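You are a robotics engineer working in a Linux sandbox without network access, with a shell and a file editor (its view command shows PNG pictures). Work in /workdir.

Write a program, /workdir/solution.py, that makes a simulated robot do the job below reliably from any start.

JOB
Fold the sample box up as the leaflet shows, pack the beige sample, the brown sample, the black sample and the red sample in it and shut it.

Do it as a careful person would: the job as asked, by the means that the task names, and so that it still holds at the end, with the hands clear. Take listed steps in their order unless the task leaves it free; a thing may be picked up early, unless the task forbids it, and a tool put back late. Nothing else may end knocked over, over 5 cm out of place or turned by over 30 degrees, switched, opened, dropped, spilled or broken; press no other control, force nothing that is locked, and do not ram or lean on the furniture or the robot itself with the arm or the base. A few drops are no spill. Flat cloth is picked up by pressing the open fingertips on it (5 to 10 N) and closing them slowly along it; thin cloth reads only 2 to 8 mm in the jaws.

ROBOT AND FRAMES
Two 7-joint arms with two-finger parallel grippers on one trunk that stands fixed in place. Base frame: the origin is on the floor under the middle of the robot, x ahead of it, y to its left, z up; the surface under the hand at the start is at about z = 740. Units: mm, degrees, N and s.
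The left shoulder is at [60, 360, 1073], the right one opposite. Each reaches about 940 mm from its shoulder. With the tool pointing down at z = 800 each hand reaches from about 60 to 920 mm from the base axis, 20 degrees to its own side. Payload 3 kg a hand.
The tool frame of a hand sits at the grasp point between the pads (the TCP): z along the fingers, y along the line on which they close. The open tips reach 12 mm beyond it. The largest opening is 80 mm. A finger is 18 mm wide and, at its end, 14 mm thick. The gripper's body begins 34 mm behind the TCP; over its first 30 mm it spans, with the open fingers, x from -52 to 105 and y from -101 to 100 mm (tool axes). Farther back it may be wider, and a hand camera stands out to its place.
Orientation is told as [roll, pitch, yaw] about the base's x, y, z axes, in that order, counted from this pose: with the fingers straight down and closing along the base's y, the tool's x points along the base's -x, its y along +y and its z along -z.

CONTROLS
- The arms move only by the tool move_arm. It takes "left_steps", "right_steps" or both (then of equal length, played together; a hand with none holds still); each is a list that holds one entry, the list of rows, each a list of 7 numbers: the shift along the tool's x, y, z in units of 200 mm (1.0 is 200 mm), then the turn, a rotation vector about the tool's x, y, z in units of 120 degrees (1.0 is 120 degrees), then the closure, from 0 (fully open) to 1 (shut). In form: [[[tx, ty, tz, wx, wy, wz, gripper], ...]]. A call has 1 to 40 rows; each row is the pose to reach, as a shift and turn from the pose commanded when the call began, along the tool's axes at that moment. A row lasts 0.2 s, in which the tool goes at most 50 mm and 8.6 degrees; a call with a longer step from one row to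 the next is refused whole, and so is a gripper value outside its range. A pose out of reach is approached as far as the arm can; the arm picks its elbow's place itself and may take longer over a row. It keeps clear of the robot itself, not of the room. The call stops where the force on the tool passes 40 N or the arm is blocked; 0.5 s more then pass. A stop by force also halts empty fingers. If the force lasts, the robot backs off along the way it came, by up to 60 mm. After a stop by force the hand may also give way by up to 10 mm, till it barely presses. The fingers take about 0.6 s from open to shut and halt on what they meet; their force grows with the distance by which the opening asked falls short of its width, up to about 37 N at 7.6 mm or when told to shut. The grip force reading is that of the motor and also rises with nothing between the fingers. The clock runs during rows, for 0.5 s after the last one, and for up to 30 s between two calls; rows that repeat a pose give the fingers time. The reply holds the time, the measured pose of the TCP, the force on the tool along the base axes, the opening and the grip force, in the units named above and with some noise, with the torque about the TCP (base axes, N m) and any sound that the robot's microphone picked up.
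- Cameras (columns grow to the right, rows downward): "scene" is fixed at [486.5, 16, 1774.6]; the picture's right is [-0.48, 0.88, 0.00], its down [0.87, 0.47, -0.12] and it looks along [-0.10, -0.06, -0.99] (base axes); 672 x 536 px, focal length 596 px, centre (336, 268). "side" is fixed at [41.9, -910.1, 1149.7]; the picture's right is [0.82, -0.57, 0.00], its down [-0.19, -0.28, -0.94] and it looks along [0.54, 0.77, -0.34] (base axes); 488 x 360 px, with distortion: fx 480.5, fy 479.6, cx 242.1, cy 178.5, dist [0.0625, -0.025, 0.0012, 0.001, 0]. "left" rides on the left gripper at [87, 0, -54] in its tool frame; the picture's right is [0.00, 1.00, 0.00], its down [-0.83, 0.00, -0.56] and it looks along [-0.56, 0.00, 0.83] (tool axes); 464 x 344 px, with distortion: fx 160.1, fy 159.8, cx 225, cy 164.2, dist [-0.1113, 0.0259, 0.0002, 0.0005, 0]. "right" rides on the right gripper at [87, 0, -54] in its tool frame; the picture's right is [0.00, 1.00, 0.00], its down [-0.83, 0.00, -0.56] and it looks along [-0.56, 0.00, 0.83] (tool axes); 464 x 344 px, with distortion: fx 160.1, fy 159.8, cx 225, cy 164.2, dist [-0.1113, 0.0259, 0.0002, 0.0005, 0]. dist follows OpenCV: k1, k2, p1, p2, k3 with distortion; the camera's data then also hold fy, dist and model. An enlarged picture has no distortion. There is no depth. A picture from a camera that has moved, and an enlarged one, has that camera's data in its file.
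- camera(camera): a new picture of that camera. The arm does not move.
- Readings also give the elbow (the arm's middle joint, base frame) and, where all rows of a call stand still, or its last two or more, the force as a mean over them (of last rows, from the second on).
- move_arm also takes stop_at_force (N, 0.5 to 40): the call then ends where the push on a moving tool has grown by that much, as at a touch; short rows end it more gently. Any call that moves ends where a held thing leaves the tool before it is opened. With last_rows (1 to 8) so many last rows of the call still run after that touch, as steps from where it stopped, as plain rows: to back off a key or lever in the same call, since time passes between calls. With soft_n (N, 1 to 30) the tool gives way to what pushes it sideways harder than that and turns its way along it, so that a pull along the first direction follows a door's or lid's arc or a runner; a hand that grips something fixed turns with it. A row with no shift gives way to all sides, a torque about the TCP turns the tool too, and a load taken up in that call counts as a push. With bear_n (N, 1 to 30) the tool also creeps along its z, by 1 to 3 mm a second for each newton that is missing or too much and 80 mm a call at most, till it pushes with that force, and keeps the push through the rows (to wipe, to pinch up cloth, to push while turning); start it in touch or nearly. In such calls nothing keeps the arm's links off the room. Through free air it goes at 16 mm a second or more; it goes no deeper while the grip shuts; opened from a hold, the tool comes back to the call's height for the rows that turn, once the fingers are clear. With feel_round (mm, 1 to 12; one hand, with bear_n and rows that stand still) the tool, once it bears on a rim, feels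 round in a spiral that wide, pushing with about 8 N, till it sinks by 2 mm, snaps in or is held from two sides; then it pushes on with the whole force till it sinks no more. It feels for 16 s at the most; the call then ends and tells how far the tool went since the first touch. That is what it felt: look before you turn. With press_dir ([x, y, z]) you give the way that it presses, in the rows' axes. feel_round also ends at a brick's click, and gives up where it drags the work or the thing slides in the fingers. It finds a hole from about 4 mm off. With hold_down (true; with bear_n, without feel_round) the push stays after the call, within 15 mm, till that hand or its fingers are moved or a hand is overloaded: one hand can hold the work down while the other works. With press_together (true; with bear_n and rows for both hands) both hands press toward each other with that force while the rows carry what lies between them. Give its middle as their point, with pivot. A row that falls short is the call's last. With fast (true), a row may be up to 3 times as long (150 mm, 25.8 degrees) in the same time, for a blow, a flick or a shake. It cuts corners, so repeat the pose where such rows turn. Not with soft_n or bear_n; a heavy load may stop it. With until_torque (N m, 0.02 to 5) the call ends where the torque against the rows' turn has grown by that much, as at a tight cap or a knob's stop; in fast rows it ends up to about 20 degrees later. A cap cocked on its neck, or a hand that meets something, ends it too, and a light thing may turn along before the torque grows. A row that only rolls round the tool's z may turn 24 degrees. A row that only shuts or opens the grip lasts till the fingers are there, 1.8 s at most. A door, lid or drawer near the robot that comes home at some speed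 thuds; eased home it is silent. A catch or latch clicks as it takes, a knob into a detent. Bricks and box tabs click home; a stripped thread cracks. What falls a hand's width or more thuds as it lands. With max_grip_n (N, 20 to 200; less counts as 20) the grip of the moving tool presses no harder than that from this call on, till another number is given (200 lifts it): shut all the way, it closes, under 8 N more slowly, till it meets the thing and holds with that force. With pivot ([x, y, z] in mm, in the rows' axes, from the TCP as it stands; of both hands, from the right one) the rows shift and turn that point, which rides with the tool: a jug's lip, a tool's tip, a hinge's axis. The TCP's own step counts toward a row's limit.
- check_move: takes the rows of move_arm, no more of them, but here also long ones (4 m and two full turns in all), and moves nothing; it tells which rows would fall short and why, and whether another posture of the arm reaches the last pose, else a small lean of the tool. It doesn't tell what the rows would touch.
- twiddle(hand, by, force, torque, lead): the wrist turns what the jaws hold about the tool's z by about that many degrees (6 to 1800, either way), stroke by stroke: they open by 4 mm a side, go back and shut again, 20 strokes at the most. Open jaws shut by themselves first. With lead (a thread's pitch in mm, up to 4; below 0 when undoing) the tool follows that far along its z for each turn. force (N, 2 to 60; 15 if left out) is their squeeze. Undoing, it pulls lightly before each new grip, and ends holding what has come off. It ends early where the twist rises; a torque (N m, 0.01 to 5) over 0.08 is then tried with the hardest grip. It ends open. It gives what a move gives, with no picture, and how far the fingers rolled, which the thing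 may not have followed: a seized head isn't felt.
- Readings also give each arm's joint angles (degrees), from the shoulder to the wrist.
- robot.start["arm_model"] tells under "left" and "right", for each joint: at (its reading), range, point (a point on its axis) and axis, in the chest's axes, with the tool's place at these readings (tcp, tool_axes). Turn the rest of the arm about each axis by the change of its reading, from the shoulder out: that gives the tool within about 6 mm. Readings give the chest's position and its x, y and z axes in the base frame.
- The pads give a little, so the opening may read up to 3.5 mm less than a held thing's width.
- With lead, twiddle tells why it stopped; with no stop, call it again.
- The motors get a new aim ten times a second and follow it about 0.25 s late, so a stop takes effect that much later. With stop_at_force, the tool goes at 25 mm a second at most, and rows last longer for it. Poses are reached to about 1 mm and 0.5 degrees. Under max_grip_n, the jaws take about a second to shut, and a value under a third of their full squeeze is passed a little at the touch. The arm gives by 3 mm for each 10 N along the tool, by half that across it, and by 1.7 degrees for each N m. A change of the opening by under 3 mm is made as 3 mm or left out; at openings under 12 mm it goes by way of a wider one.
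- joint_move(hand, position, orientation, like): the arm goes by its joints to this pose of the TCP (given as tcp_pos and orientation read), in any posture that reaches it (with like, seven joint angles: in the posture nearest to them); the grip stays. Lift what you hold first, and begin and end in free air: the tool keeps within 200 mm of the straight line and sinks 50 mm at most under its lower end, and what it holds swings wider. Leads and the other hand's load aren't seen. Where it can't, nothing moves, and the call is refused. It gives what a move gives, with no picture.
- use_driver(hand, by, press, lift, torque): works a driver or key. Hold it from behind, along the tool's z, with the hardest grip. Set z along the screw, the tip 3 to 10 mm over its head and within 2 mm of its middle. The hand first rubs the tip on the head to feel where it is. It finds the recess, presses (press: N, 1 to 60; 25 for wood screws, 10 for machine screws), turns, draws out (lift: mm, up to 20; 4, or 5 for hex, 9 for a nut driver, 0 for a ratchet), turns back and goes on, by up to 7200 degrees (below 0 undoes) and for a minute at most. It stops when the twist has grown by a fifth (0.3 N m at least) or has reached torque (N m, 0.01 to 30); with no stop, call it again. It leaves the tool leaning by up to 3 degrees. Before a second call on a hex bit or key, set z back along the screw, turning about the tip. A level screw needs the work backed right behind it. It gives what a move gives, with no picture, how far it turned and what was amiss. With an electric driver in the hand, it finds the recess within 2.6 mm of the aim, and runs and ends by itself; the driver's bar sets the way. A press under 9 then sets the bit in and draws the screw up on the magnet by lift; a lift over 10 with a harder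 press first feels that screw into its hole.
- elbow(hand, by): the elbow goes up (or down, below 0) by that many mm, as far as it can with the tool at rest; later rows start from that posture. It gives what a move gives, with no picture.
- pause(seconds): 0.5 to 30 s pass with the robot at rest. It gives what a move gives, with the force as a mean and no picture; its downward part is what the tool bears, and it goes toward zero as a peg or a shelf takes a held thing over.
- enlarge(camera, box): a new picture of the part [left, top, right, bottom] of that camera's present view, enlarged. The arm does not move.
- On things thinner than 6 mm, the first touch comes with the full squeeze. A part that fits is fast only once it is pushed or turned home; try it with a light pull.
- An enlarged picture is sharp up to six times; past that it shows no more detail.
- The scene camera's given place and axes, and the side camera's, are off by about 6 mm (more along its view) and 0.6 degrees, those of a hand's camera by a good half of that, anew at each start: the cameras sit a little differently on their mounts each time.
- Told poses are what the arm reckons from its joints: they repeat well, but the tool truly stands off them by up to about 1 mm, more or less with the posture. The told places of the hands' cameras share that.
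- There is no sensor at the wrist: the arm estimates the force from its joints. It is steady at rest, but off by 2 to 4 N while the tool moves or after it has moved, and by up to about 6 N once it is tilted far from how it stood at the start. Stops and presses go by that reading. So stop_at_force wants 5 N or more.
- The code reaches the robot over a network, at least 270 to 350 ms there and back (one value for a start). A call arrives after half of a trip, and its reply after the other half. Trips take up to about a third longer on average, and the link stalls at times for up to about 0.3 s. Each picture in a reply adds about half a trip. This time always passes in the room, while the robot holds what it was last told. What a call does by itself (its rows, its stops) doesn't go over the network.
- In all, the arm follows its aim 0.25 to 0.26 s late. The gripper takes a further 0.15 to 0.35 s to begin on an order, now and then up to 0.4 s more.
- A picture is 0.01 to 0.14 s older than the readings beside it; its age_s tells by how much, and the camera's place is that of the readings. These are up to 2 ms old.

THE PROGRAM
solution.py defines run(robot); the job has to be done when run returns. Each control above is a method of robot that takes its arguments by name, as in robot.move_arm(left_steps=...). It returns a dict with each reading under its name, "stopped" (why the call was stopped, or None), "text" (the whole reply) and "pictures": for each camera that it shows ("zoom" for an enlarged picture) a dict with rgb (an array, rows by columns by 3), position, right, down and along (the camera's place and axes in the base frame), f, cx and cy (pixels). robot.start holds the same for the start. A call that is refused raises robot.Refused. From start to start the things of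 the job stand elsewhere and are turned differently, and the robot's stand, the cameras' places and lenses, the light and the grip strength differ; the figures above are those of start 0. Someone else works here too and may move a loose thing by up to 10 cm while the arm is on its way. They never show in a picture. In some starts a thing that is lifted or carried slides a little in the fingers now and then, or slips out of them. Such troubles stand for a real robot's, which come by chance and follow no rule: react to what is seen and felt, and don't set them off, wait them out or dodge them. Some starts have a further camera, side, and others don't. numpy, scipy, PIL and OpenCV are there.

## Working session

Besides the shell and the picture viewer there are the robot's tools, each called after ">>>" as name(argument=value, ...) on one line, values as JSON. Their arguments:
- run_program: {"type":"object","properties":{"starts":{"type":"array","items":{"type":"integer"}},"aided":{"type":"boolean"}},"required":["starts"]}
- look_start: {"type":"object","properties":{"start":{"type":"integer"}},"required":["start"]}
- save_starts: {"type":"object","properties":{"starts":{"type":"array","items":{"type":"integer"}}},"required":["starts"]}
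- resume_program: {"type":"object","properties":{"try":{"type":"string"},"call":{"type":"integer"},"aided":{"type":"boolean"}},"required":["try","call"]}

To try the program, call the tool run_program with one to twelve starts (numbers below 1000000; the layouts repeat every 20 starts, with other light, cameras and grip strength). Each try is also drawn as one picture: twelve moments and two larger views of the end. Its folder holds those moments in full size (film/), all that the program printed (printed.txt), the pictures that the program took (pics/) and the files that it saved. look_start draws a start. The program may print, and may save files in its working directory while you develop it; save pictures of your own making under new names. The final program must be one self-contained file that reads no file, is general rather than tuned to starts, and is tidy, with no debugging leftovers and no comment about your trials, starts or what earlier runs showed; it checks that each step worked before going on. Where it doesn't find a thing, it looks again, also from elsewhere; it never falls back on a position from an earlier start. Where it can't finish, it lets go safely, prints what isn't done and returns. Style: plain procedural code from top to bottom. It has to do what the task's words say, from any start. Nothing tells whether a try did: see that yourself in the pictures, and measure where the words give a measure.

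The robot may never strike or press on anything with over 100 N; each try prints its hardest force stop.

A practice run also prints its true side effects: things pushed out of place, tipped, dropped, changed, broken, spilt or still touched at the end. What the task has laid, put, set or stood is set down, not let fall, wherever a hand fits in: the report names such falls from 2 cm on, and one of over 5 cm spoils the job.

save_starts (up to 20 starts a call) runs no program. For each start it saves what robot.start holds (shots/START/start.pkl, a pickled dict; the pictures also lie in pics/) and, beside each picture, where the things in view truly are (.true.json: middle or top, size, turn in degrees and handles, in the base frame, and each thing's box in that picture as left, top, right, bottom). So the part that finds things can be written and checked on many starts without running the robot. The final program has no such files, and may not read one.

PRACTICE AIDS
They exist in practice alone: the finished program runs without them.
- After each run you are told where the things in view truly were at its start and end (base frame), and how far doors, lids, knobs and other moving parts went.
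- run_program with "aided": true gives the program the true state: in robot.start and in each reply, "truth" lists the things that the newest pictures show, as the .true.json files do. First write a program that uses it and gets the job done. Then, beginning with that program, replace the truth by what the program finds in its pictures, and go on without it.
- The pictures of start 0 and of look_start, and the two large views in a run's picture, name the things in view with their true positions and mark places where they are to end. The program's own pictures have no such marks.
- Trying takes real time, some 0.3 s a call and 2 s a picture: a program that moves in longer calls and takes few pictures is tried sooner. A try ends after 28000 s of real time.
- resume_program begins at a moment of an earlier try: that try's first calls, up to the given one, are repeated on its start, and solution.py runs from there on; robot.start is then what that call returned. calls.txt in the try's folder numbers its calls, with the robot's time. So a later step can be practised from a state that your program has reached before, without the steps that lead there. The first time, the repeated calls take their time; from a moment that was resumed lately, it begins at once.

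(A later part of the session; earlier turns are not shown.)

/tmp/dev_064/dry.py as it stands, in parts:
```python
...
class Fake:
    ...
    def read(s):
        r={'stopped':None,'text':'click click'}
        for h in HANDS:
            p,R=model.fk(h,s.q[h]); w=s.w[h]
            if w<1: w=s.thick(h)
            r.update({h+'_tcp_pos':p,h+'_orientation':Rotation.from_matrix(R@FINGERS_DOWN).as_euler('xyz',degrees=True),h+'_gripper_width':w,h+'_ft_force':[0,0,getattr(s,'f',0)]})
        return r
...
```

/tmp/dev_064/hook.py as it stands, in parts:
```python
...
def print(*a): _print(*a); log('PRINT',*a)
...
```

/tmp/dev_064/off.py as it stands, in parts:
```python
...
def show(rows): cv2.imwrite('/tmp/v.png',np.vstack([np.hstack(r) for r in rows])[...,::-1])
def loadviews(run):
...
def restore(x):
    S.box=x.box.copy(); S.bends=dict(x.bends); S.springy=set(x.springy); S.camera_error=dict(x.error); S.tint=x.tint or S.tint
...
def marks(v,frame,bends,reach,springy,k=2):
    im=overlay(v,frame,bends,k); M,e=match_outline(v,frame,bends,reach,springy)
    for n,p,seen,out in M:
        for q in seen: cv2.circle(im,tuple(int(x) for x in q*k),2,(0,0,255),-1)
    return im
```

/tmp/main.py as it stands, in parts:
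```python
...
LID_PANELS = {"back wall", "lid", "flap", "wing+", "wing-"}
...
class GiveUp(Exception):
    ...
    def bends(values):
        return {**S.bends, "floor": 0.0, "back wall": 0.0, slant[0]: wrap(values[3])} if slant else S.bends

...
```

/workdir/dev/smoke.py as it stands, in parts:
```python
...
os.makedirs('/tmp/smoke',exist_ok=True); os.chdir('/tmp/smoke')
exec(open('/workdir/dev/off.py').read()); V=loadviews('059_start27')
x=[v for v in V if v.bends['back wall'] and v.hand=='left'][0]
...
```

>>> run_program(starts=[125,165,145,130,161,179], aided=true)

```text
start 125: the program ran to its end; ended at 897 s after 412 calls; force stops 1, the hardest at 40 N; side effects: none; picture: runs/074_start125/film.png
truly, at the start (base frame, mm): sample box middle [388.0, -197.0, 741.0], turned 174.0 degrees; sample middle [542.0, 206.0, 749.0], turned 38.0 degrees; sample box inside top [388.0, -199.0, 743.0], turned 174.0 degrees; sample middle [336.0, 262.0, 749.0], turned 175.0 degrees; sample middle [448.0, 137.0, 749.0], turned 74.0 degrees; sample middle [356.0, 118.0, 749.0], turned -160.0 degrees; sample box left side middle [498.0, -209.0, 741.0], turned to 0.0 degrees (shut 90.0, open 0.0); leaflet middle [706.0, -84.0, 873.0], turned -83.0 degrees; sample box left back ear middle [486.0, -313.0, 741.0], turned to 0.0 degrees (shut 90.0, open 0.0); sample box left front ear middle [509.0, -102.0, 741.0], turned to -0.0 degrees (shut 90.0, open 0.0); sample box back wall middle [377.0, -302.0, 741.0], turned to -0.0 degrees (shut 90.0, open 0.0); sample box left lid wing middle [465.0, -415.0, 741.0], turned to 0.0 degrees (shut 90.0, open 0.0); sample box inner wall middle [405.0, -40.0, 741.0], turned to 0.0 degrees (shut 90.0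, open 0.0); sample box front wall middle [400.0, -93.0, 741.0], turned to -0.0 degrees (shut 90.0, open 0.0); sample box wall top middle [403.0, -66.0, 741.0], turned to -0.0 degrees (shut 90.0, open 0.0); sample box lid middle [366.0, -401.0, 741.0], turned to 0.0 degrees (shut 90.0, open 0.0)
truly, at the end (base frame, mm): sample box middle [366.0, -12.0, 789.0], turned 178.0 degrees; sample middle [599.0, 251.0, 749.0], turned 38.0 degrees; sample box inside top [366.0, -14.0, 789.0], turned 178.0 degrees; sample middle [449.0, 301.0, 749.0], turned 175.0 degrees; sample middle [552.0, 349.0, 749.0], turned 75.0 degrees; sample middle [660.0, 350.0, 749.0], turned -160.0 degrees; sample box lid flap middle [358.0, -298.0, 742.0], turned to 0.6 degrees (shut 90.0, open 0.0); sample box left lid wing middle [442.0, -208.0, 760.0], turned to 91.9 degrees (shut 90.0, open 0.0); sample box left front ear middle [425.0, 36.0, 854.0], turned to 89.6 degrees (shut 90.0, open 0.0); sample box front wall middle [368.0, 41.0, 856.0], turned to 89.4 degrees (shut 90.0, open 0.0); sample box inner wall middle [368.0, 35.0, 852.0], turned to 91.2 degrees (shut 90.0, open 0.0); sample box wall top middle [367.0, 24.0, 873.0], turned to 87.9 degrees (shut 90.0, open 0.0); sample box lid middle [361.0, -202.0, 742.0], turned to -0.4 degrees (shut 90.0, open 0.0); sample box right front ear middle [310.0, 39.0, 854.0], turned to 89.6 degrees (shut 90.0, open 0.0); sample box right lid wing middle [279.0, -203.0, 760.0], turned to 92.0 degrees (shut 90.0, open 0.0); sample box left side middle [453.0, -28.0, 808.0], turned to 89.7 degrees (shut 90.0, open 0.0)
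truly, parts that move: sample box left side turns from 90 (shut) to 0 (open) degrees: 0 at the start, 0 to 154.4 on the way, 89.7 at the end; sample box left back ear turns from 90 (shut) to 0 (open) degrees: 0 at the start, -58 to 159 on the way, 85.2 at the end; sample box left front ear turns from 90 (shut) to 0 (open) degrees: -0 at the start, -57.2 to 158.9 on the way, 89.6 at the end; sample box back wall turns from 90 (shut) to 0 (open) degrees: -0 at the start, -0.1 to 88.4 on the way, 35.9 at the end; sample box left lid wing turns from 90 (shut) to 0 (open) degrees: 0 at the start, 0 to 155.6 on the way, 91.9 at the end; sample box inner wall turns from 90 (shut) to 0 (open) degrees: 0 at the start, 0 to 110.3 on the way, 91.2 at the end; sample box front wall turns from 90 (shut) to 0 (open) degrees: -0 at the start, -0 to 91.3 on the way, 89.4 at the end; sample box wall top turns from 90 (shut) to 0 (open) degrees: -0 at the start, -0.5 to 97.3 on the way, 87.9 at the end
fold the near wing: injected
fold the far wing: injected
fold the flap: injected
fold the flap: the card has moved under the holding hand
fold the flap: the card has moved under the holding hand
fold the flap: the card has moved under the holding hand
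fold the flap: the card has moved under the holding hand
Stopped: could not fold the flap.  Not done: folding the wings and the flap, packing the samples, shutting the lid.

start 165: the program ran to its end; ended at 865 s after 417 calls; force stops 2, the hardest at 40 N; side effects: none; picture: runs/074_start165/film.png
truly, at the start (base frame, mm): sample box middle [388.0, -197.0, 741.0], turned 174.0 degrees; sample middle [542.0, 206.0, 749.0], turned 38.0 degrees; sample box inside top [388.0, -199.0, 743.0], turned 174.0 degrees; sample middle [336.0, 262.0, 749.0], turned 175.0 degrees; sample middle [448.0, 137.0, 749.0], turned 74.0 degrees; sample middle [356.0, 118.0, 749.0], turned -160.0 degrees; leaflet middle [706.0, -83.0, 873.0], turned -83.0 degrees; sample box left side middle [498.0, -209.0, 741.0], turned to 0.0 degrees (shut 90.0, open 0.0); sample box left back ear middle [486.0, -313.0, 741.0], turned to 0.0 degrees (shut 90.0, open 0.0); sample box left front ear middle [509.0, -102.0, 741.0], turned to -0.0 degrees (shut 90.0, open 0.0); sample box left lid wing middle [465.0, -415.0, 741.0], turned to 0.0 degrees (shut 90.0, open 0.0); sample box back wall middle [377.0, -302.0, 741.0], turned to -0.0 degrees (shut 90.0, open 0.0); sample box front wall middle [400.0, -92.0, 741.0], turned to -0.0 degrees (shut 90.0, open 0.0); sample box lid middle [366.0, -401.0, 741.0], turned to 0.0 degrees (shut 90.0, open 0.0); sample box wall top middle [403.0, -66.0, 741.0], turned to -0.0 degrees (shut 90.0, open 0.0); sample box inner wall middle [406.0, -39.0, 741.0], turned to 0.0 degrees (shut 90.0, open 0.0)
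truly, at the end (base frame, mm): sample box middle [367.0, -9.0, 789.0], turned 178.0 degrees; sample middle [600.0, 249.0, 749.0], turned 38.0 degrees; sample box inside top [366.0, -11.0, 789.0], turned 178.0 degrees; sample middle [449.0, 300.0, 749.0], turned 173.0 degrees; sample middle [551.0, 349.0, 749.0], turned 74.0 degrees; sample middle [661.0, 349.0, 749.0], turned -161.0 degrees; sample box lid flap middle [357.0, -294.0, 742.0], turned to 0.5 degrees (shut 90.0, open 0.0); sample box left lid wing middle [441.0, -204.0, 760.0], turned to 91.6 degrees (shut 90.0, open 0.0); sample box left front ear middle [426.0, 39.0, 854.0], turned to 89.6 degrees (shut 90.0, open 0.0); sample box front wall middle [368.0, 44.0, 856.0], turned to 89.5 degrees (shut 90.0, open 0.0); sample box inner wall middle [368.0, 38.0, 853.0], turned to 98.2 degrees (shut 90.0, open 0.0); sample box wall top middle [368.0, 27.0, 874.0], turned to 80.8 degrees (shut 90.0, open 0.0); sample box right front ear middle [311.0, 43.0, 854.0], turned to 89.6 degrees (shut 90.0, open 0.0); sample box lid middle [360.0, -198.0, 742.0], turned to -0.3 degrees (shut 90.0, open 0.0); sample box right lid wing middle [278.0, -199.0, 760.0], turned to 91.8 degrees (shut 90.0, open 0.0); sample box left side middle [453.0, -25.0, 808.0], turned to 89.4 degrees (shut 90.0, open 0.0)
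truly, parts that move: sample box left side turns from 90 (shut) to 0 (open) degrees: 0 at the start, 0 to 153.4 on the way, 89.4 at the end; sample box left back ear turns from 90 (shut) to 0 (open) degrees: 0 at the start, -54.3 to 156 on the way, 84.7 at the end; sample box left front ear turns from 90 (shut) to 0 (open) degrees: -0 at the start, -53.9 to 157 on the way, 89.6 at the end; sample box left lid wing turns from 90 (shut) to 0 (open) degrees: 0 at the start, 0 to 155.3 on the way, 91.6 at the end; sample box back wall turns from 90 (shut) to 0 (open) degrees: -0 at the start, -0.1 to 88.4 on the way, 35.9 at the end; sample box front wall turns from 90 (shut) to 0 (open) degrees: -0 at the start, -0 to 90.6 on the way, 89.5 at the end; sample box lid turns from 90 (shut) to 0 (open) degrees: 0 at the start, -0.4 to 0.2 on the way, -0.3 at the end; sample box wall top turns from 90 (shut) to 0 (open) degrees: -0 at the start, -0.4 to 97.9 on the way, 80.8 at the end
fold the near wing: injected
fold the far wing: injected
fold the flap: injected
fold the flap: the card has moved under the holding hand
fold the flap: the card has moved under the holding hand
fold the flap: the card has moved under the holding hand
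fold the flap: the card has moved under the holding hand
Stopped: could not fold the flap.  Not done: folding the wings and the flap, packing the samples, shutting the lid.

start 145: the program ran to its end; ended at 853 s after 405 calls; force stops 0; side effects: none; picture: runs/074_start145/film.png
truly, at the start (base frame, mm): sample box middle [388.0, -197.0, 741.0], turned 174.0 degrees; sample middle [542.0, 206.0, 749.0], turned 38.0 degrees; sample box inside top [388.0, -199.0, 743.0], turned 174.0 degrees; sample middle [336.0, 262.0, 749.0], turned 175.0 degrees; sample middle [448.0, 137.0, 749.0], turned 74.0 degrees; sample middle [356.0, 118.0, 749.0], turned -160.0 degrees; sample box left side middle [498.0, -209.0, 741.0], turned to 0.0 degrees (shut 90.0, open 0.0); sample box left back ear middle [486.0, -313.0, 741.0], turned to 0.0 degrees (shut 90.0, open 0.0); leaflet middle [706.0, -83.0, 873.0], turned -83.0 degrees; sample box left front ear middle [509.0, -102.0, 741.0], turned to -0.0 degrees (shut 90.0, open 0.0); sample box back wall middle [377.0, -302.0, 741.0], turned to -0.0 degrees (shut 90.0, open 0.0); sample box inner wall middle [406.0, -39.0, 741.0], turned to 0.0 degrees (shut 90.0, open 0.0); sample box front wall middle [400.0, -92.0, 741.0], turned to -0.0 degrees (shut 90.0, open 0.0); sample box left lid wing middle [465.0, -415.0, 741.0], turned to 0.0 degrees (shut 90.0, open 0.0); sample box wall top middle [403.0, -66.0, 741.0], turned to -0.0 degrees (shut 90.0, open 0.0); sample box lid middle [366.0, -401.0, 741.0], turned to 0.0 degrees (shut 90.0, open 0.0)
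truly, at the end (base frame, mm): sample box middle [367.0, -6.0, 789.0], turned 180.0 degrees; sample middle [600.0, 252.0, 749.0], turned 38.0 degrees; sample box inside top [367.0, -8.0, 789.0], turned 180.0 degrees; sample middle [449.0, 301.0, 749.0], turned 175.0 degrees; sample middle [549.0, 350.0, 749.0], turned 74.0 degrees; sample middle [660.0, 350.0, 749.0], turned -160.0 degrees; sample box lid flap middle [365.0, -292.0, 742.0], turned to 0.5 degrees (shut 90.0, open 0.0); sample box left front ear middle [424.0, 44.0, 854.0], turned to 89.6 degrees (shut 90.0, open 0.0); sample box left lid wing middle [447.0, -200.0, 760.0], turned to 91.9 degrees (shut 90.0, open 0.0); sample box front wall middle [367.0, 47.0, 856.0], turned to 89.4 degrees (shut 90.0, open 0.0); sample box inner wall middle [367.0, 41.0, 852.0], turned to 91.7 degrees (shut 90.0, open 0.0); sample box wall top middle [367.0, 31.0, 873.0], turned to 87.4 degrees (shut 90.0, open 0.0); sample box lid middle [366.0, -196.0, 742.0], turned to -0.3 degrees (shut 90.0, open 0.0); sample box right front ear middle [309.0, 44.0, 854.0], turned to 89.6 degrees (shut 90.0, open 0.0); sample box right lid wing middle [285.0, -199.0, 760.0], turned to 92.5 degrees (shut 90.0, open 0.0); sample box left side middle [453.0, -20.0, 808.0], turned to 89.9 degrees (shut 90.0, open 0.0)
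truly, parts that move: sample box left side turns from 90 (shut) to 0 (open) degrees: 0 at the start, 0 to 154 on the way, 89.9 at the end; sample box left back ear turns from 90 (shut) to 0 (open) degrees: 0 at the start, -56.1 to 157.6 on the way, 85.3 at the end; sample box left front ear turns from 90 (shut) to 0 (open) degrees: -0 at the start, -56.1 to 158 on the way, 89.6 at the end; sample box back wall turns from 90 (shut) to 0 (open) degrees: -0 at the start, -0 to 88.2 on the way, 35.7 at the end; sample box inner wall turns from 90 (shut) to 0 (open) degrees: 0 at the start, 0 to 107.8 on the way, 91.7 at the end; sample box front wall turns from 90 (shut) to 0 (open) degrees: -0 at the start, -0 to 90.6 on the way, 89.4 at the end; sample box left lid wing turns from 90 (shut) to 0 (open) degrees: 0 at the start, 0 to 155.8 on the way, 91.9 at the end; sample box wall top turns from 90 (shut) to 0 (open) degrees: -0 at the start, -0.4 to 97.4 on the way, 87.4 at the end
fold the near wing: injected
fold the far wing: injected
fold the flap: injected
fold the flap: the card has moved under the holding hand
fold the flap: the card has moved under the holding hand
fold the flap: the card has moved under the holding hand
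fold the flap: the card has moved under the holding hand
Stopped: could not fold the flap.  Not done: folding the wings and the flap, packing the samples, shutting the lid.

start 130: the program ran to its end; ended at 918 s after 425 calls; force stops 3, the hardest at 40 N; side effects: none; picture: runs/074_start130/film.png
truly, at the start (base frame, mm): sample box middle [433.0, -218.0, 741.0], turned 162.0 degrees; sample middle [584.0, 112.0, 749.0], turned -11.0 degrees; sample box inside top [432.0, -220.0, 743.0], turned 162.0 degrees; sample middle [447.0, 320.0, 749.0], turned -104.0 degrees; sample middle [462.0, 149.0, 749.0], turned -7.0 degrees; sample middle [339.0, 40.0, 749.0], turned -68.0 degrees; sample box left side middle [538.0, -252.0, 741.0], turned to 0.0 degrees (shut 90.0, open 0.0); sample box left front ear middle [570.0, -149.0, 741.0], turned to -0.0 degrees (shut 90.0, open 0.0); sample box left back ear middle [505.0, -351.0, 741.0], turned to 0.0 degrees (shut 90.0, open 0.0); sample box front wall middle [465.0, -118.0, 741.0], turned to -0.0 degrees (shut 90.0, open 0.0); leaflet middle [815.0, -184.0, 873.0], turned -82.0 degrees; sample box wall top middle [473.0, -92.0, 741.0], turned to -0.0 degrees (shut 90.0, open 0.0); sample box back wall middle [400.0, -318.0, 741.0], turned to -0.0 degrees (shut 90.0, open 0.0); sample box inner wall middle [481.0, -67.0, 741.0], turned to 0.0 degrees (shut 90.0, open 0.0); sample box left lid wing middle [464.0, -447.0, 741.0], turned to 0.0 degrees (shut 90.0, open 0.0); sample box right side middle [328.0, -184.0, 741.0], turned to 0.0 degrees (shut 90.0, open 0.0)
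truly, at the end (base frame, mm): sample box middle [445.0, -28.0, 789.0], turned 178.0 degrees; sample middle [680.0, 151.0, 749.0], turned -10.0 degrees; sample box inside top [444.0, -30.0, 789.0], turned 178.0 degrees; sample middle [447.0, 320.0, 749.0], turned -104.0 degrees; sample middle [562.0, 280.0, 749.0], turned -10.0 degrees; sample middle [671.0, 258.0, 749.0], turned -69.0 degrees; sample box lid flap middle [436.0, -313.0, 742.0], turned to 0.7 degrees (shut 90.0, open 0.0); sample box left lid wing middle [521.0, -223.0, 760.0], turned to 90.7 degrees (shut 90.0, open 0.0); sample box lid middle [439.0, -218.0, 742.0], turned to -0.3 degrees (shut 90.0, open 0.0); sample box right lid wing middle [359.0, -219.0, 760.0], turned to 95.1 degrees (shut 90.0, open 0.0); sample box front wall middle [446.0, 25.0, 855.0], turned to 89.4 degrees (shut 90.0, open 0.0); sample box left front ear middle [503.0, 21.0, 853.0], turned to 89.6 degrees (shut 90.0, open 0.0); sample box inner wall middle [446.0, 19.0, 851.0], turned to 91.5 degrees (shut 90.0, open 0.0); sample box wall top middle [446.0, 9.0, 872.0], turned to 87.6 degrees (shut 90.0, open 0.0); sample box right front ear middle [389.0, 24.0, 853.0], turned to 89.6 degrees (shut 90.0, open 0.0); sample box left back ear middle [502.0, -109.0, 761.0], turned to 85.2 degrees (shut 90.0, open 0.0)
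truly, parts that move: sample box left side turns from 90 (shut) to 0 (open) degrees: 0 at the start, 0 to 153.8 on the way, 89.8 at the end; sample box left front ear turns from 90 (shut) to 0 (open) degrees: -0 at the start, -55.4 to 156.4 on the way, 89.6 at the end; sample box left back ear turns from 90 (shut) to 0 (open) degrees: 0 at the start, -55.6 to 157.5 on the way, 85.2 at the end; sample box front wall turns from 90 (shut) to 0 (open) degrees: -0 at the start, -0 to 91.3 on the way, 89.4 at the end; sample box wall top turns from 90 (shut) to 0 (open) degrees: -0 at the start, -0.4 to 97.2 on the way, 87.6 at the end; sample box back wall turns from 90 (shut) to 0 (open) degrees: -0 at the start, -0 to 87.7 on the way, 35.5 at the end; sample box inner wall turns from 90 (shut) to 0 (open) degrees: 0 at the start, 0 to 108.8 on the way, 91.5 at the end; sample box left lid wing turns from 90 (shut) to 0 (open) degrees: 0 at the start, 0 to 153.6 on the way, 90.7 at the end
lock the front wall: stopped in row 4 (left hand): the force on the tool passed its limit at 40 N (the readings are from after the stop); the commanded pose is now the measured one
fold the near wing: injected
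fold the far wing: injected
fold the flap: injected
fold the flap: the card has moved under the holding hand
fold the flap: the card has moved under the holding hand
fold the flap: the card has moved under the holding hand
fold the flap: the card has moved under the holding hand
Stopped: could not fold the flap.  Not done: folding the wings and the flap, packing the samples, shutting the lid.

start 161: the program ran to its end; ended at 988 s after 465 calls; force stops 5, the hardest at 40 N; side effects: none; picture: runs/074_start161/film.png
truly, at the start (base frame, mm): sample box middle [358.0, -285.0, 741.0], turned -177.0 degrees; sample middle [443.0, -17.0, 749.0], turned -157.0 degrees; sample box inside top [358.0, -287.0, 743.0], turned -177.0 degrees; sample middle [361.0, 87.0, 749.0], turned -63.0 degrees; sample middle [345.0, 219.0, 749.0], turned 116.0 degrees; sample middle [609.0, 140.0, 749.0], turned 36.0 degrees; sample box left side middle [468.0, -280.0, 741.0], turned to 0.0 degrees (shut 90.0, open 0.0); sample box left back ear middle [473.0, -384.0, 741.0], turned to 0.0 degrees (shut 90.0, open 0.0); sample box left front ear middle [463.0, -172.0, 741.0], turned to -0.0 degrees (shut 90.0, open 0.0); leaflet middle [734.0, -181.0, 873.0], turned -90.0 degrees; sample box back wall middle [363.0, -390.0, 741.0], turned to -0.0 degrees (shut 90.0, open 0.0); sample box front wall middle [353.0, -180.0, 741.0], turned to -0.0 degrees (shut 90.0, open 0.0); sample box wall top middle [352.0, -153.0, 741.0], turned to -0.0 degrees (shut 90.0, open 0.0); sample box left lid wing middle [468.0, -488.0, 741.0], turned to 0.0 degrees (shut 90.0, open 0.0); sample box inner wall middle [351.0, -126.0, 741.0], turned to 0.0 degrees (shut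 90.0, open 0.0); sample box lid middle [368.0, -490.0, 741.0], turned to 0.0 degrees (shut 90.0, open 0.0)
truly, at the end (base frame, mm): sample box middle [398.0, -20.0, 789.0], turned 179.0 degrees; sample middle [681.0, 258.0, 749.0], turned -158.0 degrees; sample box inside top [398.0, -22.0, 789.0], turned 179.0 degrees; sample middle [561.0, 289.0, 749.0], turned -63.0 degrees; sample middle [450.0, 289.0, 749.0], turned 116.0 degrees; sample middle [631.0, 159.0, 749.0], turned 47.0 degrees; sample box lid flap middle [394.0, -291.0, 760.0], turned to 74.7 degrees (shut 90.0, open 0.0); sample box left lid wing middle [477.0, -214.0, 760.0], turned to 91.3 degrees (shut 90.0, open 0.0); sample box left front ear middle [456.0, 29.0, 854.0], turned to 89.6 degrees (shut 90.0, open 0.0); sample box front wall middle [398.0, 33.0, 856.0], turned to 89.4 degrees (shut 90.0, open 0.0); sample box lid middle [395.0, -210.0, 742.0], turned to -0.3 degrees (shut 90.0, open 0.0); sample box inner wall middle [398.0, 27.0, 852.0], turned to 92.4 degrees (shut 90.0, open 0.0); sample box wall top middle [398.0, 16.0, 873.0], turned to 86.7 degrees (shut 90.0, open 0.0); sample box right front ear middle [341.0, 31.0, 854.0], turned to 89.6 degrees (shut 90.0, open 0.0); sample box right lid wing middle [314.0, -212.0, 760.0], turned to 91.3 degrees (shut 90.0, open 0.0); leaflet middle [734.0, -181.0, 873.0], turned -90.0 degrees
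truly, parts that move: sample box left side turns from 90 (shut) to 0 (open) degrees: 0 at the start, 0 to 156.4 on the way, 89.9 at the end; sample box left back ear turns from 90 (shut) to 0 (open) degrees: 0 at the start, -64.2 to 160.2 on the way, 85.8 at the end; sample box left front ear turns from 90 (shut) to 0 (open) degrees: -0 at the start, -64.2 to 155 on the way, 89.6 at the end; sample box back wall turns from 90 (shut) to 0 (open) degrees: -0 at the start, -0.1 to 87.9 on the way, 35.9 at the end; sample box front wall turns from 90 (shut) to 0 (open) degrees: -0 at the start, -0 to 90.7 on the way, 89.4 at the end; sample box wall top turns from 90 (shut) to 0 (open) degrees: -0 at the start, -0.5 to 98.2 on the way, 86.7 at the end; sample box left lid wing turns from 90 (shut) to 0 (open) degrees: 0 at the start, 0 to 154.8 on the way, 91.3 at the end; sample box inner wall turns from 90 (shut) to 0 (open) degrees: 0 at the start, 0 to 108.9 on the way, 92.4 at the end
fold a side up: stopped in row 6 (right hand): the force on the tool passed its limit at 40 N (the readings are from after the stop); the commanded pose is now the measured one
fold the near wing: injected
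fold the far wing: injected
fold the flap: injected
fold the flap: the card has moved under the holding hand
fold the flap: the card has moved under the holding hand
fold the flap: the card has moved under the holding hand
fold the flap: the card has moved under the holding hand
Stopped: could not fold the flap.  Not done: folding the wings and the flap, packing the samples, shutting the lid.

start 179: the program ran to its end; ended at 1062 s after 493 calls; force stops 1, the hardest at 47 N; side effects: none; picture: runs/074_start179/film.png
truly, at the start (base frame, mm): sample box middle [660.0, -255.0, 741.0], turned 173.0 degrees; sample middle [799.0, 26.0, 749.0], turned 10.0 degrees; sample box inside top [660.0, -256.0, 743.0], turned 173.0 degrees; sample middle [615.0, 87.0, 749.0], turned -107.0 degrees; sample middle [643.0, 247.0, 749.0], turned -47.0 degrees; sample middle [765.0, 253.0, 749.0], turned -84.0 degrees; sample box right side middle [551.0, -242.0, 741.0], turned to 0.0 degrees (shut 90.0, open 0.0); sample box right front ear middle [563.0, -135.0, 741.0], turned to -0.0 degrees (shut 90.0, open 0.0); sample box right back ear middle [539.0, -346.0, 741.0], turned to 0.0 degrees (shut 90.0, open 0.0); sample box front wall middle [672.0, -150.0, 741.0], turned to -0.0 degrees (shut 90.0, open 0.0); sample box wall top middle [675.0, -123.0, 741.0], turned to -0.0 degrees (shut 90.0, open 0.0); sample box inner wall middle [678.0, -97.0, 741.0], turned to 0.0 degrees (shut 90.0, open 0.0); sample box back wall middle [648.0, -359.0, 741.0], turned to -0.0 degrees (shut 90.0, open 0.0); sample box right lid wing middle [537.0, -450.0, 741.0], turned to 0.0 degrees (shut 90.0, open 0.0); sample box left side middle [770.0, -267.0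, 741.0], turned to 0.0 degrees (shut 90.0, open 0.0); sample box left front ear middle [782.0, -161.0, 741.0], turned to -0.0 degrees (shut 90.0, open 0.0)
truly, at the end (base frame, mm): sample box middle [657.0, -16.0, 741.0], turned 179.0 degrees; sample middle [605.0, -6.0, 752.0], turned 89.0 degrees; sample box inside top [657.0, -18.0, 743.0], turned 179.0 degrees; sample middle [657.0, -7.0, 752.0], turned -93.0 degrees; sample middle [710.0, -8.0, 752.0], turned -91.0 degrees; sample middle [656.0, -68.0, 752.0], turned 179.0 degrees; sample box wall top middle [658.0, 62.0, 789.0], turned to 82.6 degrees (shut 90.0, open 0.0); sample box right front ear middle [601.0, 63.0, 765.0], turned to 89.6 degrees (shut 90.0, open 0.0); sample box front wall middle [658.0, 66.0, 765.0], turned to 89.4 degrees (shut 90.0, open 0.0); sample box lid flap middle [658.0, 54.0, 772.0], turned to 87.6 degrees (shut 90.0, open 0.0); sample box inner wall middle [658.0, 59.0, 766.0], turned to 96.5 degrees (shut 90.0, open 0.0); sample box left front ear middle [716.0, 61.0, 765.0], turned to 89.6 degrees (shut 90.0, open 0.0); sample box right lid wing middle [575.0, -18.0, 772.0], turned to 90.8 degrees (shut 90.0, open 0.0); sample box right side middle [570.0, -15.0, 765.0], turned to 89.4 degrees (shut 90.0, open 0.0); sample box right back ear middle [595.0, -93.0, 765.0], turned to 89.4 degrees (shut 90.0, open 0.0); sample box lid middle [657.0, -23.0, 790.0], turned to 91.8 degrees (shut 90.0, open 0.0)
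truly, parts that move: sample box right side turns from 90 (shut) to 0 (open) degrees: 0 at the start, 0 to 147.7 on the way, 89.4 at the end; sample box right front ear turns from 90 (shut) to 0 (open) degrees: -0 at the start, -32.2 to 154.1 on the way, 89.6 at the end; sample box right back ear turns from 90 (shut) to 0 (open) degrees: 0 at the start, -32.1 to 153 on the way, 89.4 at the end; sample box front wall turns from 90 (shut) to 0 (open) degrees: -0 at the start, -0 to 93.2 on the way, 89.4 at the end; sample box wall top turns from 90 (shut) to 0 (open) degrees: -0 at the start, -0.5 to 97.9 on the way, 82.6 at the end; sample box inner wall turns from 90 (shut) to 0 (open) degrees: 0 at the start, 0 to 108.8 on the way, 96.5 at the end; sample box back wall turns from 90 (shut) to 0 (open) degrees: -0 at the start, -0 to 90.6 on the way, 87.2 at the end; sample box right lid wing turns from 90 (shut) to 0 (open) degrees: 0 at the start, 0 to 154.2 on the way, 90.8 at the end
fold the near wing: injected
fold the far wing: injected
fold the flap: injected
pack the black sample: the sample slipped out of the fingers
The box is folded, packed and shut.
```

```bash
cd /workdir; awk '/==== stage 5/{f=1} f' runs/074_start145/log.txt | grep -E "LOC|BEND|PRINT|REFUSED|reach|press_down|CARD" | cut -c1-170; cat dev/ov.py | head -40; cat dev/off.py
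```

```text
BEND floor 38.2 bw 0.0 true 38.9 z 792.0 [369.1 -8.3 0.4] None
[241] LOC r [368.4 -6. 0.4] err [-0.5 0.4 -0.2] hits 133 1.00
[244] press_down:261 509.4 R[14.2 -269.4 5.8] F[-3 0 29] w0.0 | tilt=38 
[245] press_down:261 511.0 R[14.2 -269.4 5.9] F[3 3 28] w0.0 | tilt=38 
[248] LOC l [370.2 -7.9 0.3] err [1.3 -2.5 -0.3] hits 88 1.00
PRINT fold the near wing: injected
BEND floor 37.4 bw 0.0 true 38.5 z 792.0 [369.4 -9.6 0.3] None
[261] LOC r [368.1 -6.6 0.4] err [-1.3 -0.2 0.1] hits 88 1.00
[264] press_down:261 550.0 R[14.5 -270. 5.7] F[-1 1 28] w0.0 | tilt=38 
[267] LOC l [370.1 -9.6 0.3] err [0.7 -3.2 -0. ] hits 43 1.00
[279] LOC l [372.3 -9. -0. ] err [1.8 -2.7 -0.3] hits 44 1.00
CARD 54 -1.00
BEND floor 36.7 bw 0.0 true 37.8 z 791.0 [371.7 -10.9 0.1] None
[290] LOC l [375.5 -10. -0.8] err None hits 122 1.00
[293] press_down:261 616.6 L[-0.7 -171.3 4.6] F[-5 8 28] w0.0 | tilt=38 box[-5.1 2.6 1.1] 
[294] press_down:261 618.2 L[-0.7 -171.3 4.6] F[-1 3 28] w0.0 | tilt=38 box[-5.1 2.6 1.1] 
[296] LOC r [371.6 -8.2 -0.1] err [1.2 -0.8 -0.4] hits 97 0.94
PRINT fold the far wing: injected
BEND floor 35.8 bw 0.0 true 37.4 z 791.0 [370.8 -7.3 0. ] None
[310] LOC l [375.4 -5.4 -0.8] err None hits 79 1.00
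[313] press_down:261 659.4 L[-0.1 -171.6 4.7] F[-3 9 27] w0.0 | tilt=38 box[-3.8 2. 0.5] 
[314] press_down:261 661.0 L[-0.2 -171.5 4.7] F[1 0 27] w0.0 | tilt=38 box[-3.8 2. 0.5] 
[316] LOC r [376.7 -4.3 -1.3] err [5.2 -0.9 -1. ] hits 68 1.00
[328] LOC r [377.5 -4.6 -1.9] err [6.9 -1.2 -1.6] hits 68 1.00
CARD 76 -1.00
[329] LOC r [377. -4.5 -1.7] err [6.5 -1.1 -1.4] hits 68 1.00
PRINT fold the flap: injected
BEND floor 34.7 bw 0.0 true 37.1 z 790.0 [370.6 -5.3 -0.4] None
[343] LOC l [366.1 -9.4 1.1] err None hits 45 0.71 hits 52 0.81
[346] press_down:261 734.4 L[-0.1 -171.5 4.7] F[-4 7 28] w0.0 | tilt=38 box[3.4 9.1 -1.4] 
[347] press_down:261 736.0 L[-0.1 -171.5 4.7] F[1 -1 28] w0.0 | tilt=38 box[3.4 9.1 -1.4] 
[349] LOC r [349.7 7.5 4. ] err [-19.8 7.9 4.3] hits 26 0.68 hits 31 0.39
PRINT fold the flap: the card has moved under the holding hand
BEND floor 34.9 bw 0.0 true 36.5 z 790.0 [369.1 -1.1 -0.4] None
[360] LOC l [367.3 -7.1 0.4] err None hits 58 0.91
[363] press_down:261 770.2 L[-0.1 -171.2 4.5] F[-4 9 30] w0.0 | tilt=37 box[1.3 9.7 -0.7] 
[364] press_down:261 771.8 L[-0. -171.3 4.6] F[0 1 29] w0.0 | tilt=37 box[1.3 9.7 -0.7] 
[366] LOC r [345.4 9.8 4.9] err [-23.1 7.2 5.3] hits 25 0.68 hits 30 0.41
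PRINT fold the flap: the card has moved under the holding hand
BEND floor 34.7 bw 0.0 true 36.3 z 789.0 [368. 2. -0.2] None
[377] LOC l [363.3 -4.5 1.4] err None hits 48 0.79 hits 49 0.80
[380] press_down:261 805.6 L[-0.3 -171.7 4.7] F[-5 7 28] w0.0 | tilt=37 box[3.7 10.2 -1.4] 
[381] press_down:261 807.2 L[-0.3 -171.7 4.7] F[0 -1 28] w0.0 | tilt=37 box[3.7 10.2 -1.4] 
[383] LOC r [347.5 13.7 4.1] err [-19.5 8.1 4.1] hits 25 0.68 hits 31 0.38
PRINT fold the flap: the card has moved under the holding hand
BEND floor 34.5 bw 0.0 true 36.1 z 789.0 [367.1 3.2 -0.2] None
[394] LOC l [362.2 -2.8 1.5] err None hits 48 0.76 hits 50 0.79
[397] press_down:261 839.4 L[0.4 -170.4 4.6] F[-2 8 28] w0.0 | tilt=36 box[5.4 9.5 -1.8] 
[398] press_down:261 841.0 L[0.4 -170.5 4.6] F[0 2 29] w0.0 | tilt=36 box[5.4 9.5 -1.8] 
[400] LOC r [349.2 14.9 3.6] err [-18.3 8.2 3.9] hits 25 0.68 hits 31 0.44
PRINT fold the flap: the card has moved under the holding hand
PRINT Stopped: could not fold the flap. Not done: folding the wings and the flap, packing the samples, shutting the lid.
import pickle, numpy as np, cv2, sys
sys.path.insert(0,'dev')
from model import *
def proj(p,X):
    d=X-p['position']; z=d@p['along']; x=d@p['right']/z; y=d@p['down']/z
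    if 'dist' in p:
        k1,k2,p1,p2,k3=p['dist']; r=x*x+y*y; f=1+k1*r+k2*r*r
        x,y=x*f+2*p1*x*y+p2*(r+2*x*x), y*f+p1*(r+2*y*y)+2*p2*x*y
    return p['cx']+p['f']*x, p['cy']+p.get('fy',p['f'])*y,z
T=[]
for i,c in ((0,'scene'),(17,'scene'),(9,'scene'),(0,'side'),(17,'side'),(10,'side')):
    d=pickle.load(open(f'shots/{i}/start.pkl','rb')); p=d['pictures'][c]
    k=640/p['rgb'].shape[1]; im=cv2.resize(p['rgb'][...,::-1],None,fx=k,fy=k); m=np.zeros(im.shape[:2],'u1')
    for h in ('left','right'):
        S=spheres(h,d[h+'_joint angles']); u,v,z=proj(p,S[:,:3])
        for a,b,zz,r in zip(u,v,z,S[:,3]):
            if zz>100: cv2.circle(m,(int(a*k),int(b*k)),int(r*p['f']/zz*k),255,-1)
    cs,_=cv2.findContours(m,cv2.RETR_LIST,1); cv2.drawContours(im,cs,-1,(0,0,255),1)
    o=np.zeros((520,640,3),'u1'); o[:min(520,im.shape[0])]=im[:520]; T.append(o)
cv2.imwrite('/tmp/v.png',np.vstack([np.hstack(T[:3]),np.hstack(T[3:])]))
# offline helpers
import pickle,json,glob,time,sys
exec(''.join(open(f'/workdir/dev/{n}.py').read() for n in ('p0_head','p1_motion','p2_vision','p2b_things')))
np.set_printoptions(precision=2,suppress=True,linewidth=200)
def reading(poses):
    r={}
    for h,(p,R,w) in poses.items(): r.update({h+'_tcp_pos':p,h+'_orientation':Rotation.from_matrix(R@FINGERS_DOWN).as_euler('xyz',degrees=True),h+'_gripper_width':w})
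    return r
def load45(s):
    D=pickle.load(open(f'/workdir/runs/045_start{s}/data.pkl','rb')); V=[]
    S.camera_error={h:np.zeros(6) for h in HANDS}
    for i,d in enumerate(D):
        P={'right':(np.array([480,-420,1050.]),FINGERS_DOWN,80)}
        if d[0]=='survey': o=D[i^1]; P[o[1]]=o[3]+(o[4],)
        P[d[1]]=d[3]+(d[4],); v=make_view(d[1],d[2],reading(P)); v.tag=d[0]; v.truth=d[5]; v.pose=P[d[1]]; V.append(v)
    S.tint={h:table_tint([v for v in V[:4] if v.hand==h]) for h in HANDS}
    T=[]
    for d in D:
        for t in d[5]:
            if not any(t['name']==u['name'] and t.get('centre')==u.get('centre') for u in T): T.append(t)
    return V,T
def rgb(v): return (np.clip(np.exp(v.colour)-8,0,255)*(0.5+0.5*v.valid[...,None])).astype('u1')
def overlay(v,frame,bends,k=1):
    im=cv2.resize(rgb(v),None,fx=k,fy=k); m=silhouette(v,frame,bends); m=cv2.resize(m.astype('f4'),None,fx=k,fy=k)>0.5
    cv2.drawContours(im,cv2.findContours(m.astype('u1'),cv2.RETR_LIST,1)[0],-1,(255,0,0),1); return im
def show(rows): cv2.imwrite('/tmp/v.png',np.vstack([np.hstack(r) for r in rows])[...,::-1])
def loadviews(run):
    d=sorted(glob.glob(f'/workdir/runs/{run}*'))[0]; V=[]
    with open(d+'/views.pkl','rb') as f:
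        while True:
            try: V.append(SimpleNamespace(**pickle.load(f)))
            except EOFError: break
    for x in V:
        S.camera_error=dict(x.error); x.view=make_view(x.hand,x.picture,x.reading)
    S.tint=V[-1].tint
    st=sorted(glob.glob(d+'/state[1-9].pkl'))
    if st: z=pickle.load(open(st[0],'rb')); S.to_edge,S.to_leaflet=z['to_edge'],z['to_leaflet']
    return V
def restore(x):
    S.box=x.box.copy(); S.bends=dict(x.bends); S.springy=set(x.springy); S.camera_error=dict(x.error); S.tint=x.tint or S.tint
def calib_true(V,hand):
    """camera error from flat views with the true box place"""
    X=[x for x in V if x.hand==hand and x.true is not None and all(abs(b or 0)<2 for b in x.true_bends.values())]
    e=np.zeros(6)
    for reach in (12,7,4,2,2):
        S.camera_error[hand]=e; M=[match_outline(x.view,x.true,{},reach)[0] for x in X]
        def miss(e):
            r=[e/np.array([4,4,4,.4,.4,.4])*0.3]
            for x,m in zip(X,M):
                if not m: continue
                fr=panel_frames(x.true,{}); P=np.vstack([p@fr[n][0].T+fr[n][1] for n,p,_,_ in m]); seen,out=(np.vstack([a[k] for a in m]) for k in (2,3))
                r.append(((project(x.view,P,e)-seen)*out).sum(1))
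            return np.concatenate(r)
        e=least_squares(miss,e,loss='cauchy',f_scale=reach/4).x
    r=miss(e)[6:]; return e,len(r),np.median(np.abs(r)),np.median(r)
CAM=np.array([[0,1,0],[-0.83,0,-0.56],[-0.56,0,0.83]]); CAM=np.linalg.svd(CAM)[0]@np.linalg.svd(CAM)[2]
def picview(run,n,hand,w=66,other=None):
    """a view from a picture of a run without the hook"""
    p=f'/workdir/runs/{run}/pics/{n:03d}_{hand}'; j=json.load(open(p+'.json')); j['rgb']=cv2.imread(p+'.png')[...,::-1]
    A=np.array([j[k] for k in ('right','down','along')]); R=A.T@CAM; U,_,Vt=np.linalg.svd(R); R=U@Vt
    P={hand:(np.array(j['position'])-R@[87,0,-54],R,w)}
    P['right' if hand=='left' else 'left']=other or (np.array([480,-520 if hand=='left' else 520,1150.]),FINGERS_DOWN,80)
    return make_view(hand,j,reading(P))
def marks(v,frame,bends,reach,springy,k=2):
    im=overlay(v,frame,bends,k); M,e=match_outline(v,frame,bends,reach,springy)
    for n,p,seen,out in M:
        for q in seen: cv2.circle(im,tuple(int(x) for x in q*k),2,(0,0,255),-1)
    return im
```

```bash
cd /workdir; cat > /tmp/a.py <<'E'
exec(open('/workdir/dev/off.py').read())
V=loadviews('074_start145'); V={x.n:x for x in V}
print(sorted(V)[-25:])
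ims=[]
for n in (290,296,316,329,343,349):
    x=V[n]; restore(x); fr=x.true if x.true is not None else np.array([370.3,-4,-0.2])
    print(n,x.by,x.true,sorted(x.springy),{k:round(v) for k,v in x.bends.items() if k in LID_PANELS or k=='floor'},{k:v for k,v in x.true_bends.items() if k in LID_PANELS})
    im=marks(x.view,fr,x.bends,5,x.springy,2); cv2.putText(im,str(n),(10,30),0,1,(255,255,0),2); ims.append(im)
show([ims[0:2],ims[2:4],ims[4:6]])
E
python3 /tmp/a.py
```

```text
[248, 258, 261, 267, 279, 286, 290, 296, 306, 310, 316, 328, 329, 339, 343, 349, 356, 360, 366, 373, 377, 383, 390, 394, 400]
290 locate None ['back ear+', 'back ear-', 'floor', 'front ear+', 'front ear-', 'front wall', 'inner wall', 'side+', 'side-', 'tab+', 'tab-', 'wall top'] {'floor': 37, 'back wall': 0, 'lid': 0, 'flap': 0, 'wing+': 0, 'wing-': 90} {'back wall': 37.8, 'lid': -0.1, 'flap': 0.5, 'wing+': 0.6, 'wing-': 92.6}
296 locate [370.45  -7.37   0.31] ['back ear+', 'back ear-', 'floor', 'front ear+', 'front ear-', 'front wall', 'inner wall', 'side+', 'side-', 'tab+', 'tab-', 'wall top'] {'floor': 37, 'back wall': 0, 'lid': 0, 'flap': 0, 'wing+': 0, 'wing-': 90} {'back wall': 37.8, 'lid': 0.1, 'flap': 0.5, 'wing+': 0.6, 'wing-': 92.6}
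316 locate [371.55  -3.37  -0.31] ['back ear+', 'back ear-', 'floor', 'front ear+', 'front ear-', 'front wall', 'inner wall', 'side+', 'side-', 'tab+', 'tab-', 'wall top', 'wing+'] {'floor': 36, 'back wall': 0, 'lid': 0, 'flap': 0, 'wing+': 90, 'wing-': 90} {'back wall': 37.3, 'lid': 0.1, 'flap': 0.5, 'wing+': 0.6, 'wing-': 92.6}
329 locate [370.55  -3.37  -0.31] ['back ear+', 'back ear-', 'floor', 'front ear+', 'front ear-', 'front wall', 'inner wall', 'side+', 'side-', 'tab+', 'tab-', 'wall top', 'wing+'] {'floor': 36, 'back wall': 0, 'lid': 0, 'flap': 0, 'wing+': 90, 'wing-': 90} {'back wall': 37.3, 'lid': 0.1, 'flap': 0.5, 'wing+': 92.0, 'wing-': 92.6}
343 locate None ['back ear+', 'back ear-', 'flap', 'floor', 'front ear+', 'front ear-', 'front wall', 'inner wall', 'side+', 'side-', 'tab+', 'tab-', 'wall top'] {'floor': 35, 'back wall': 0, 'lid': 0, 'flap': 76, 'wing+': 90, 'wing-': 90} {'back wall': 37.1, 'lid': -0.3, 'flap': 0.5, 'wing+': 91.9, 'wing-': 92.6}
349 locate [369.55  -0.37  -0.31] ['back ear+', 'back ear-', 'flap', 'floor', 'front ear+', 'front ear-', 'front wall', 'inner wall', 'side+', 'side-', 'tab+', 'tab-', 'wall top'] {'floor': 35, 'back wall': 0, 'lid': 0, 'flap': 76, 'wing+': 90, 'wing-': 90} {'back wall': 36.9, 'lid': 0.1, 'flap': 0.5, 'wing+': 91.9, 'wing-': 92.6}
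```

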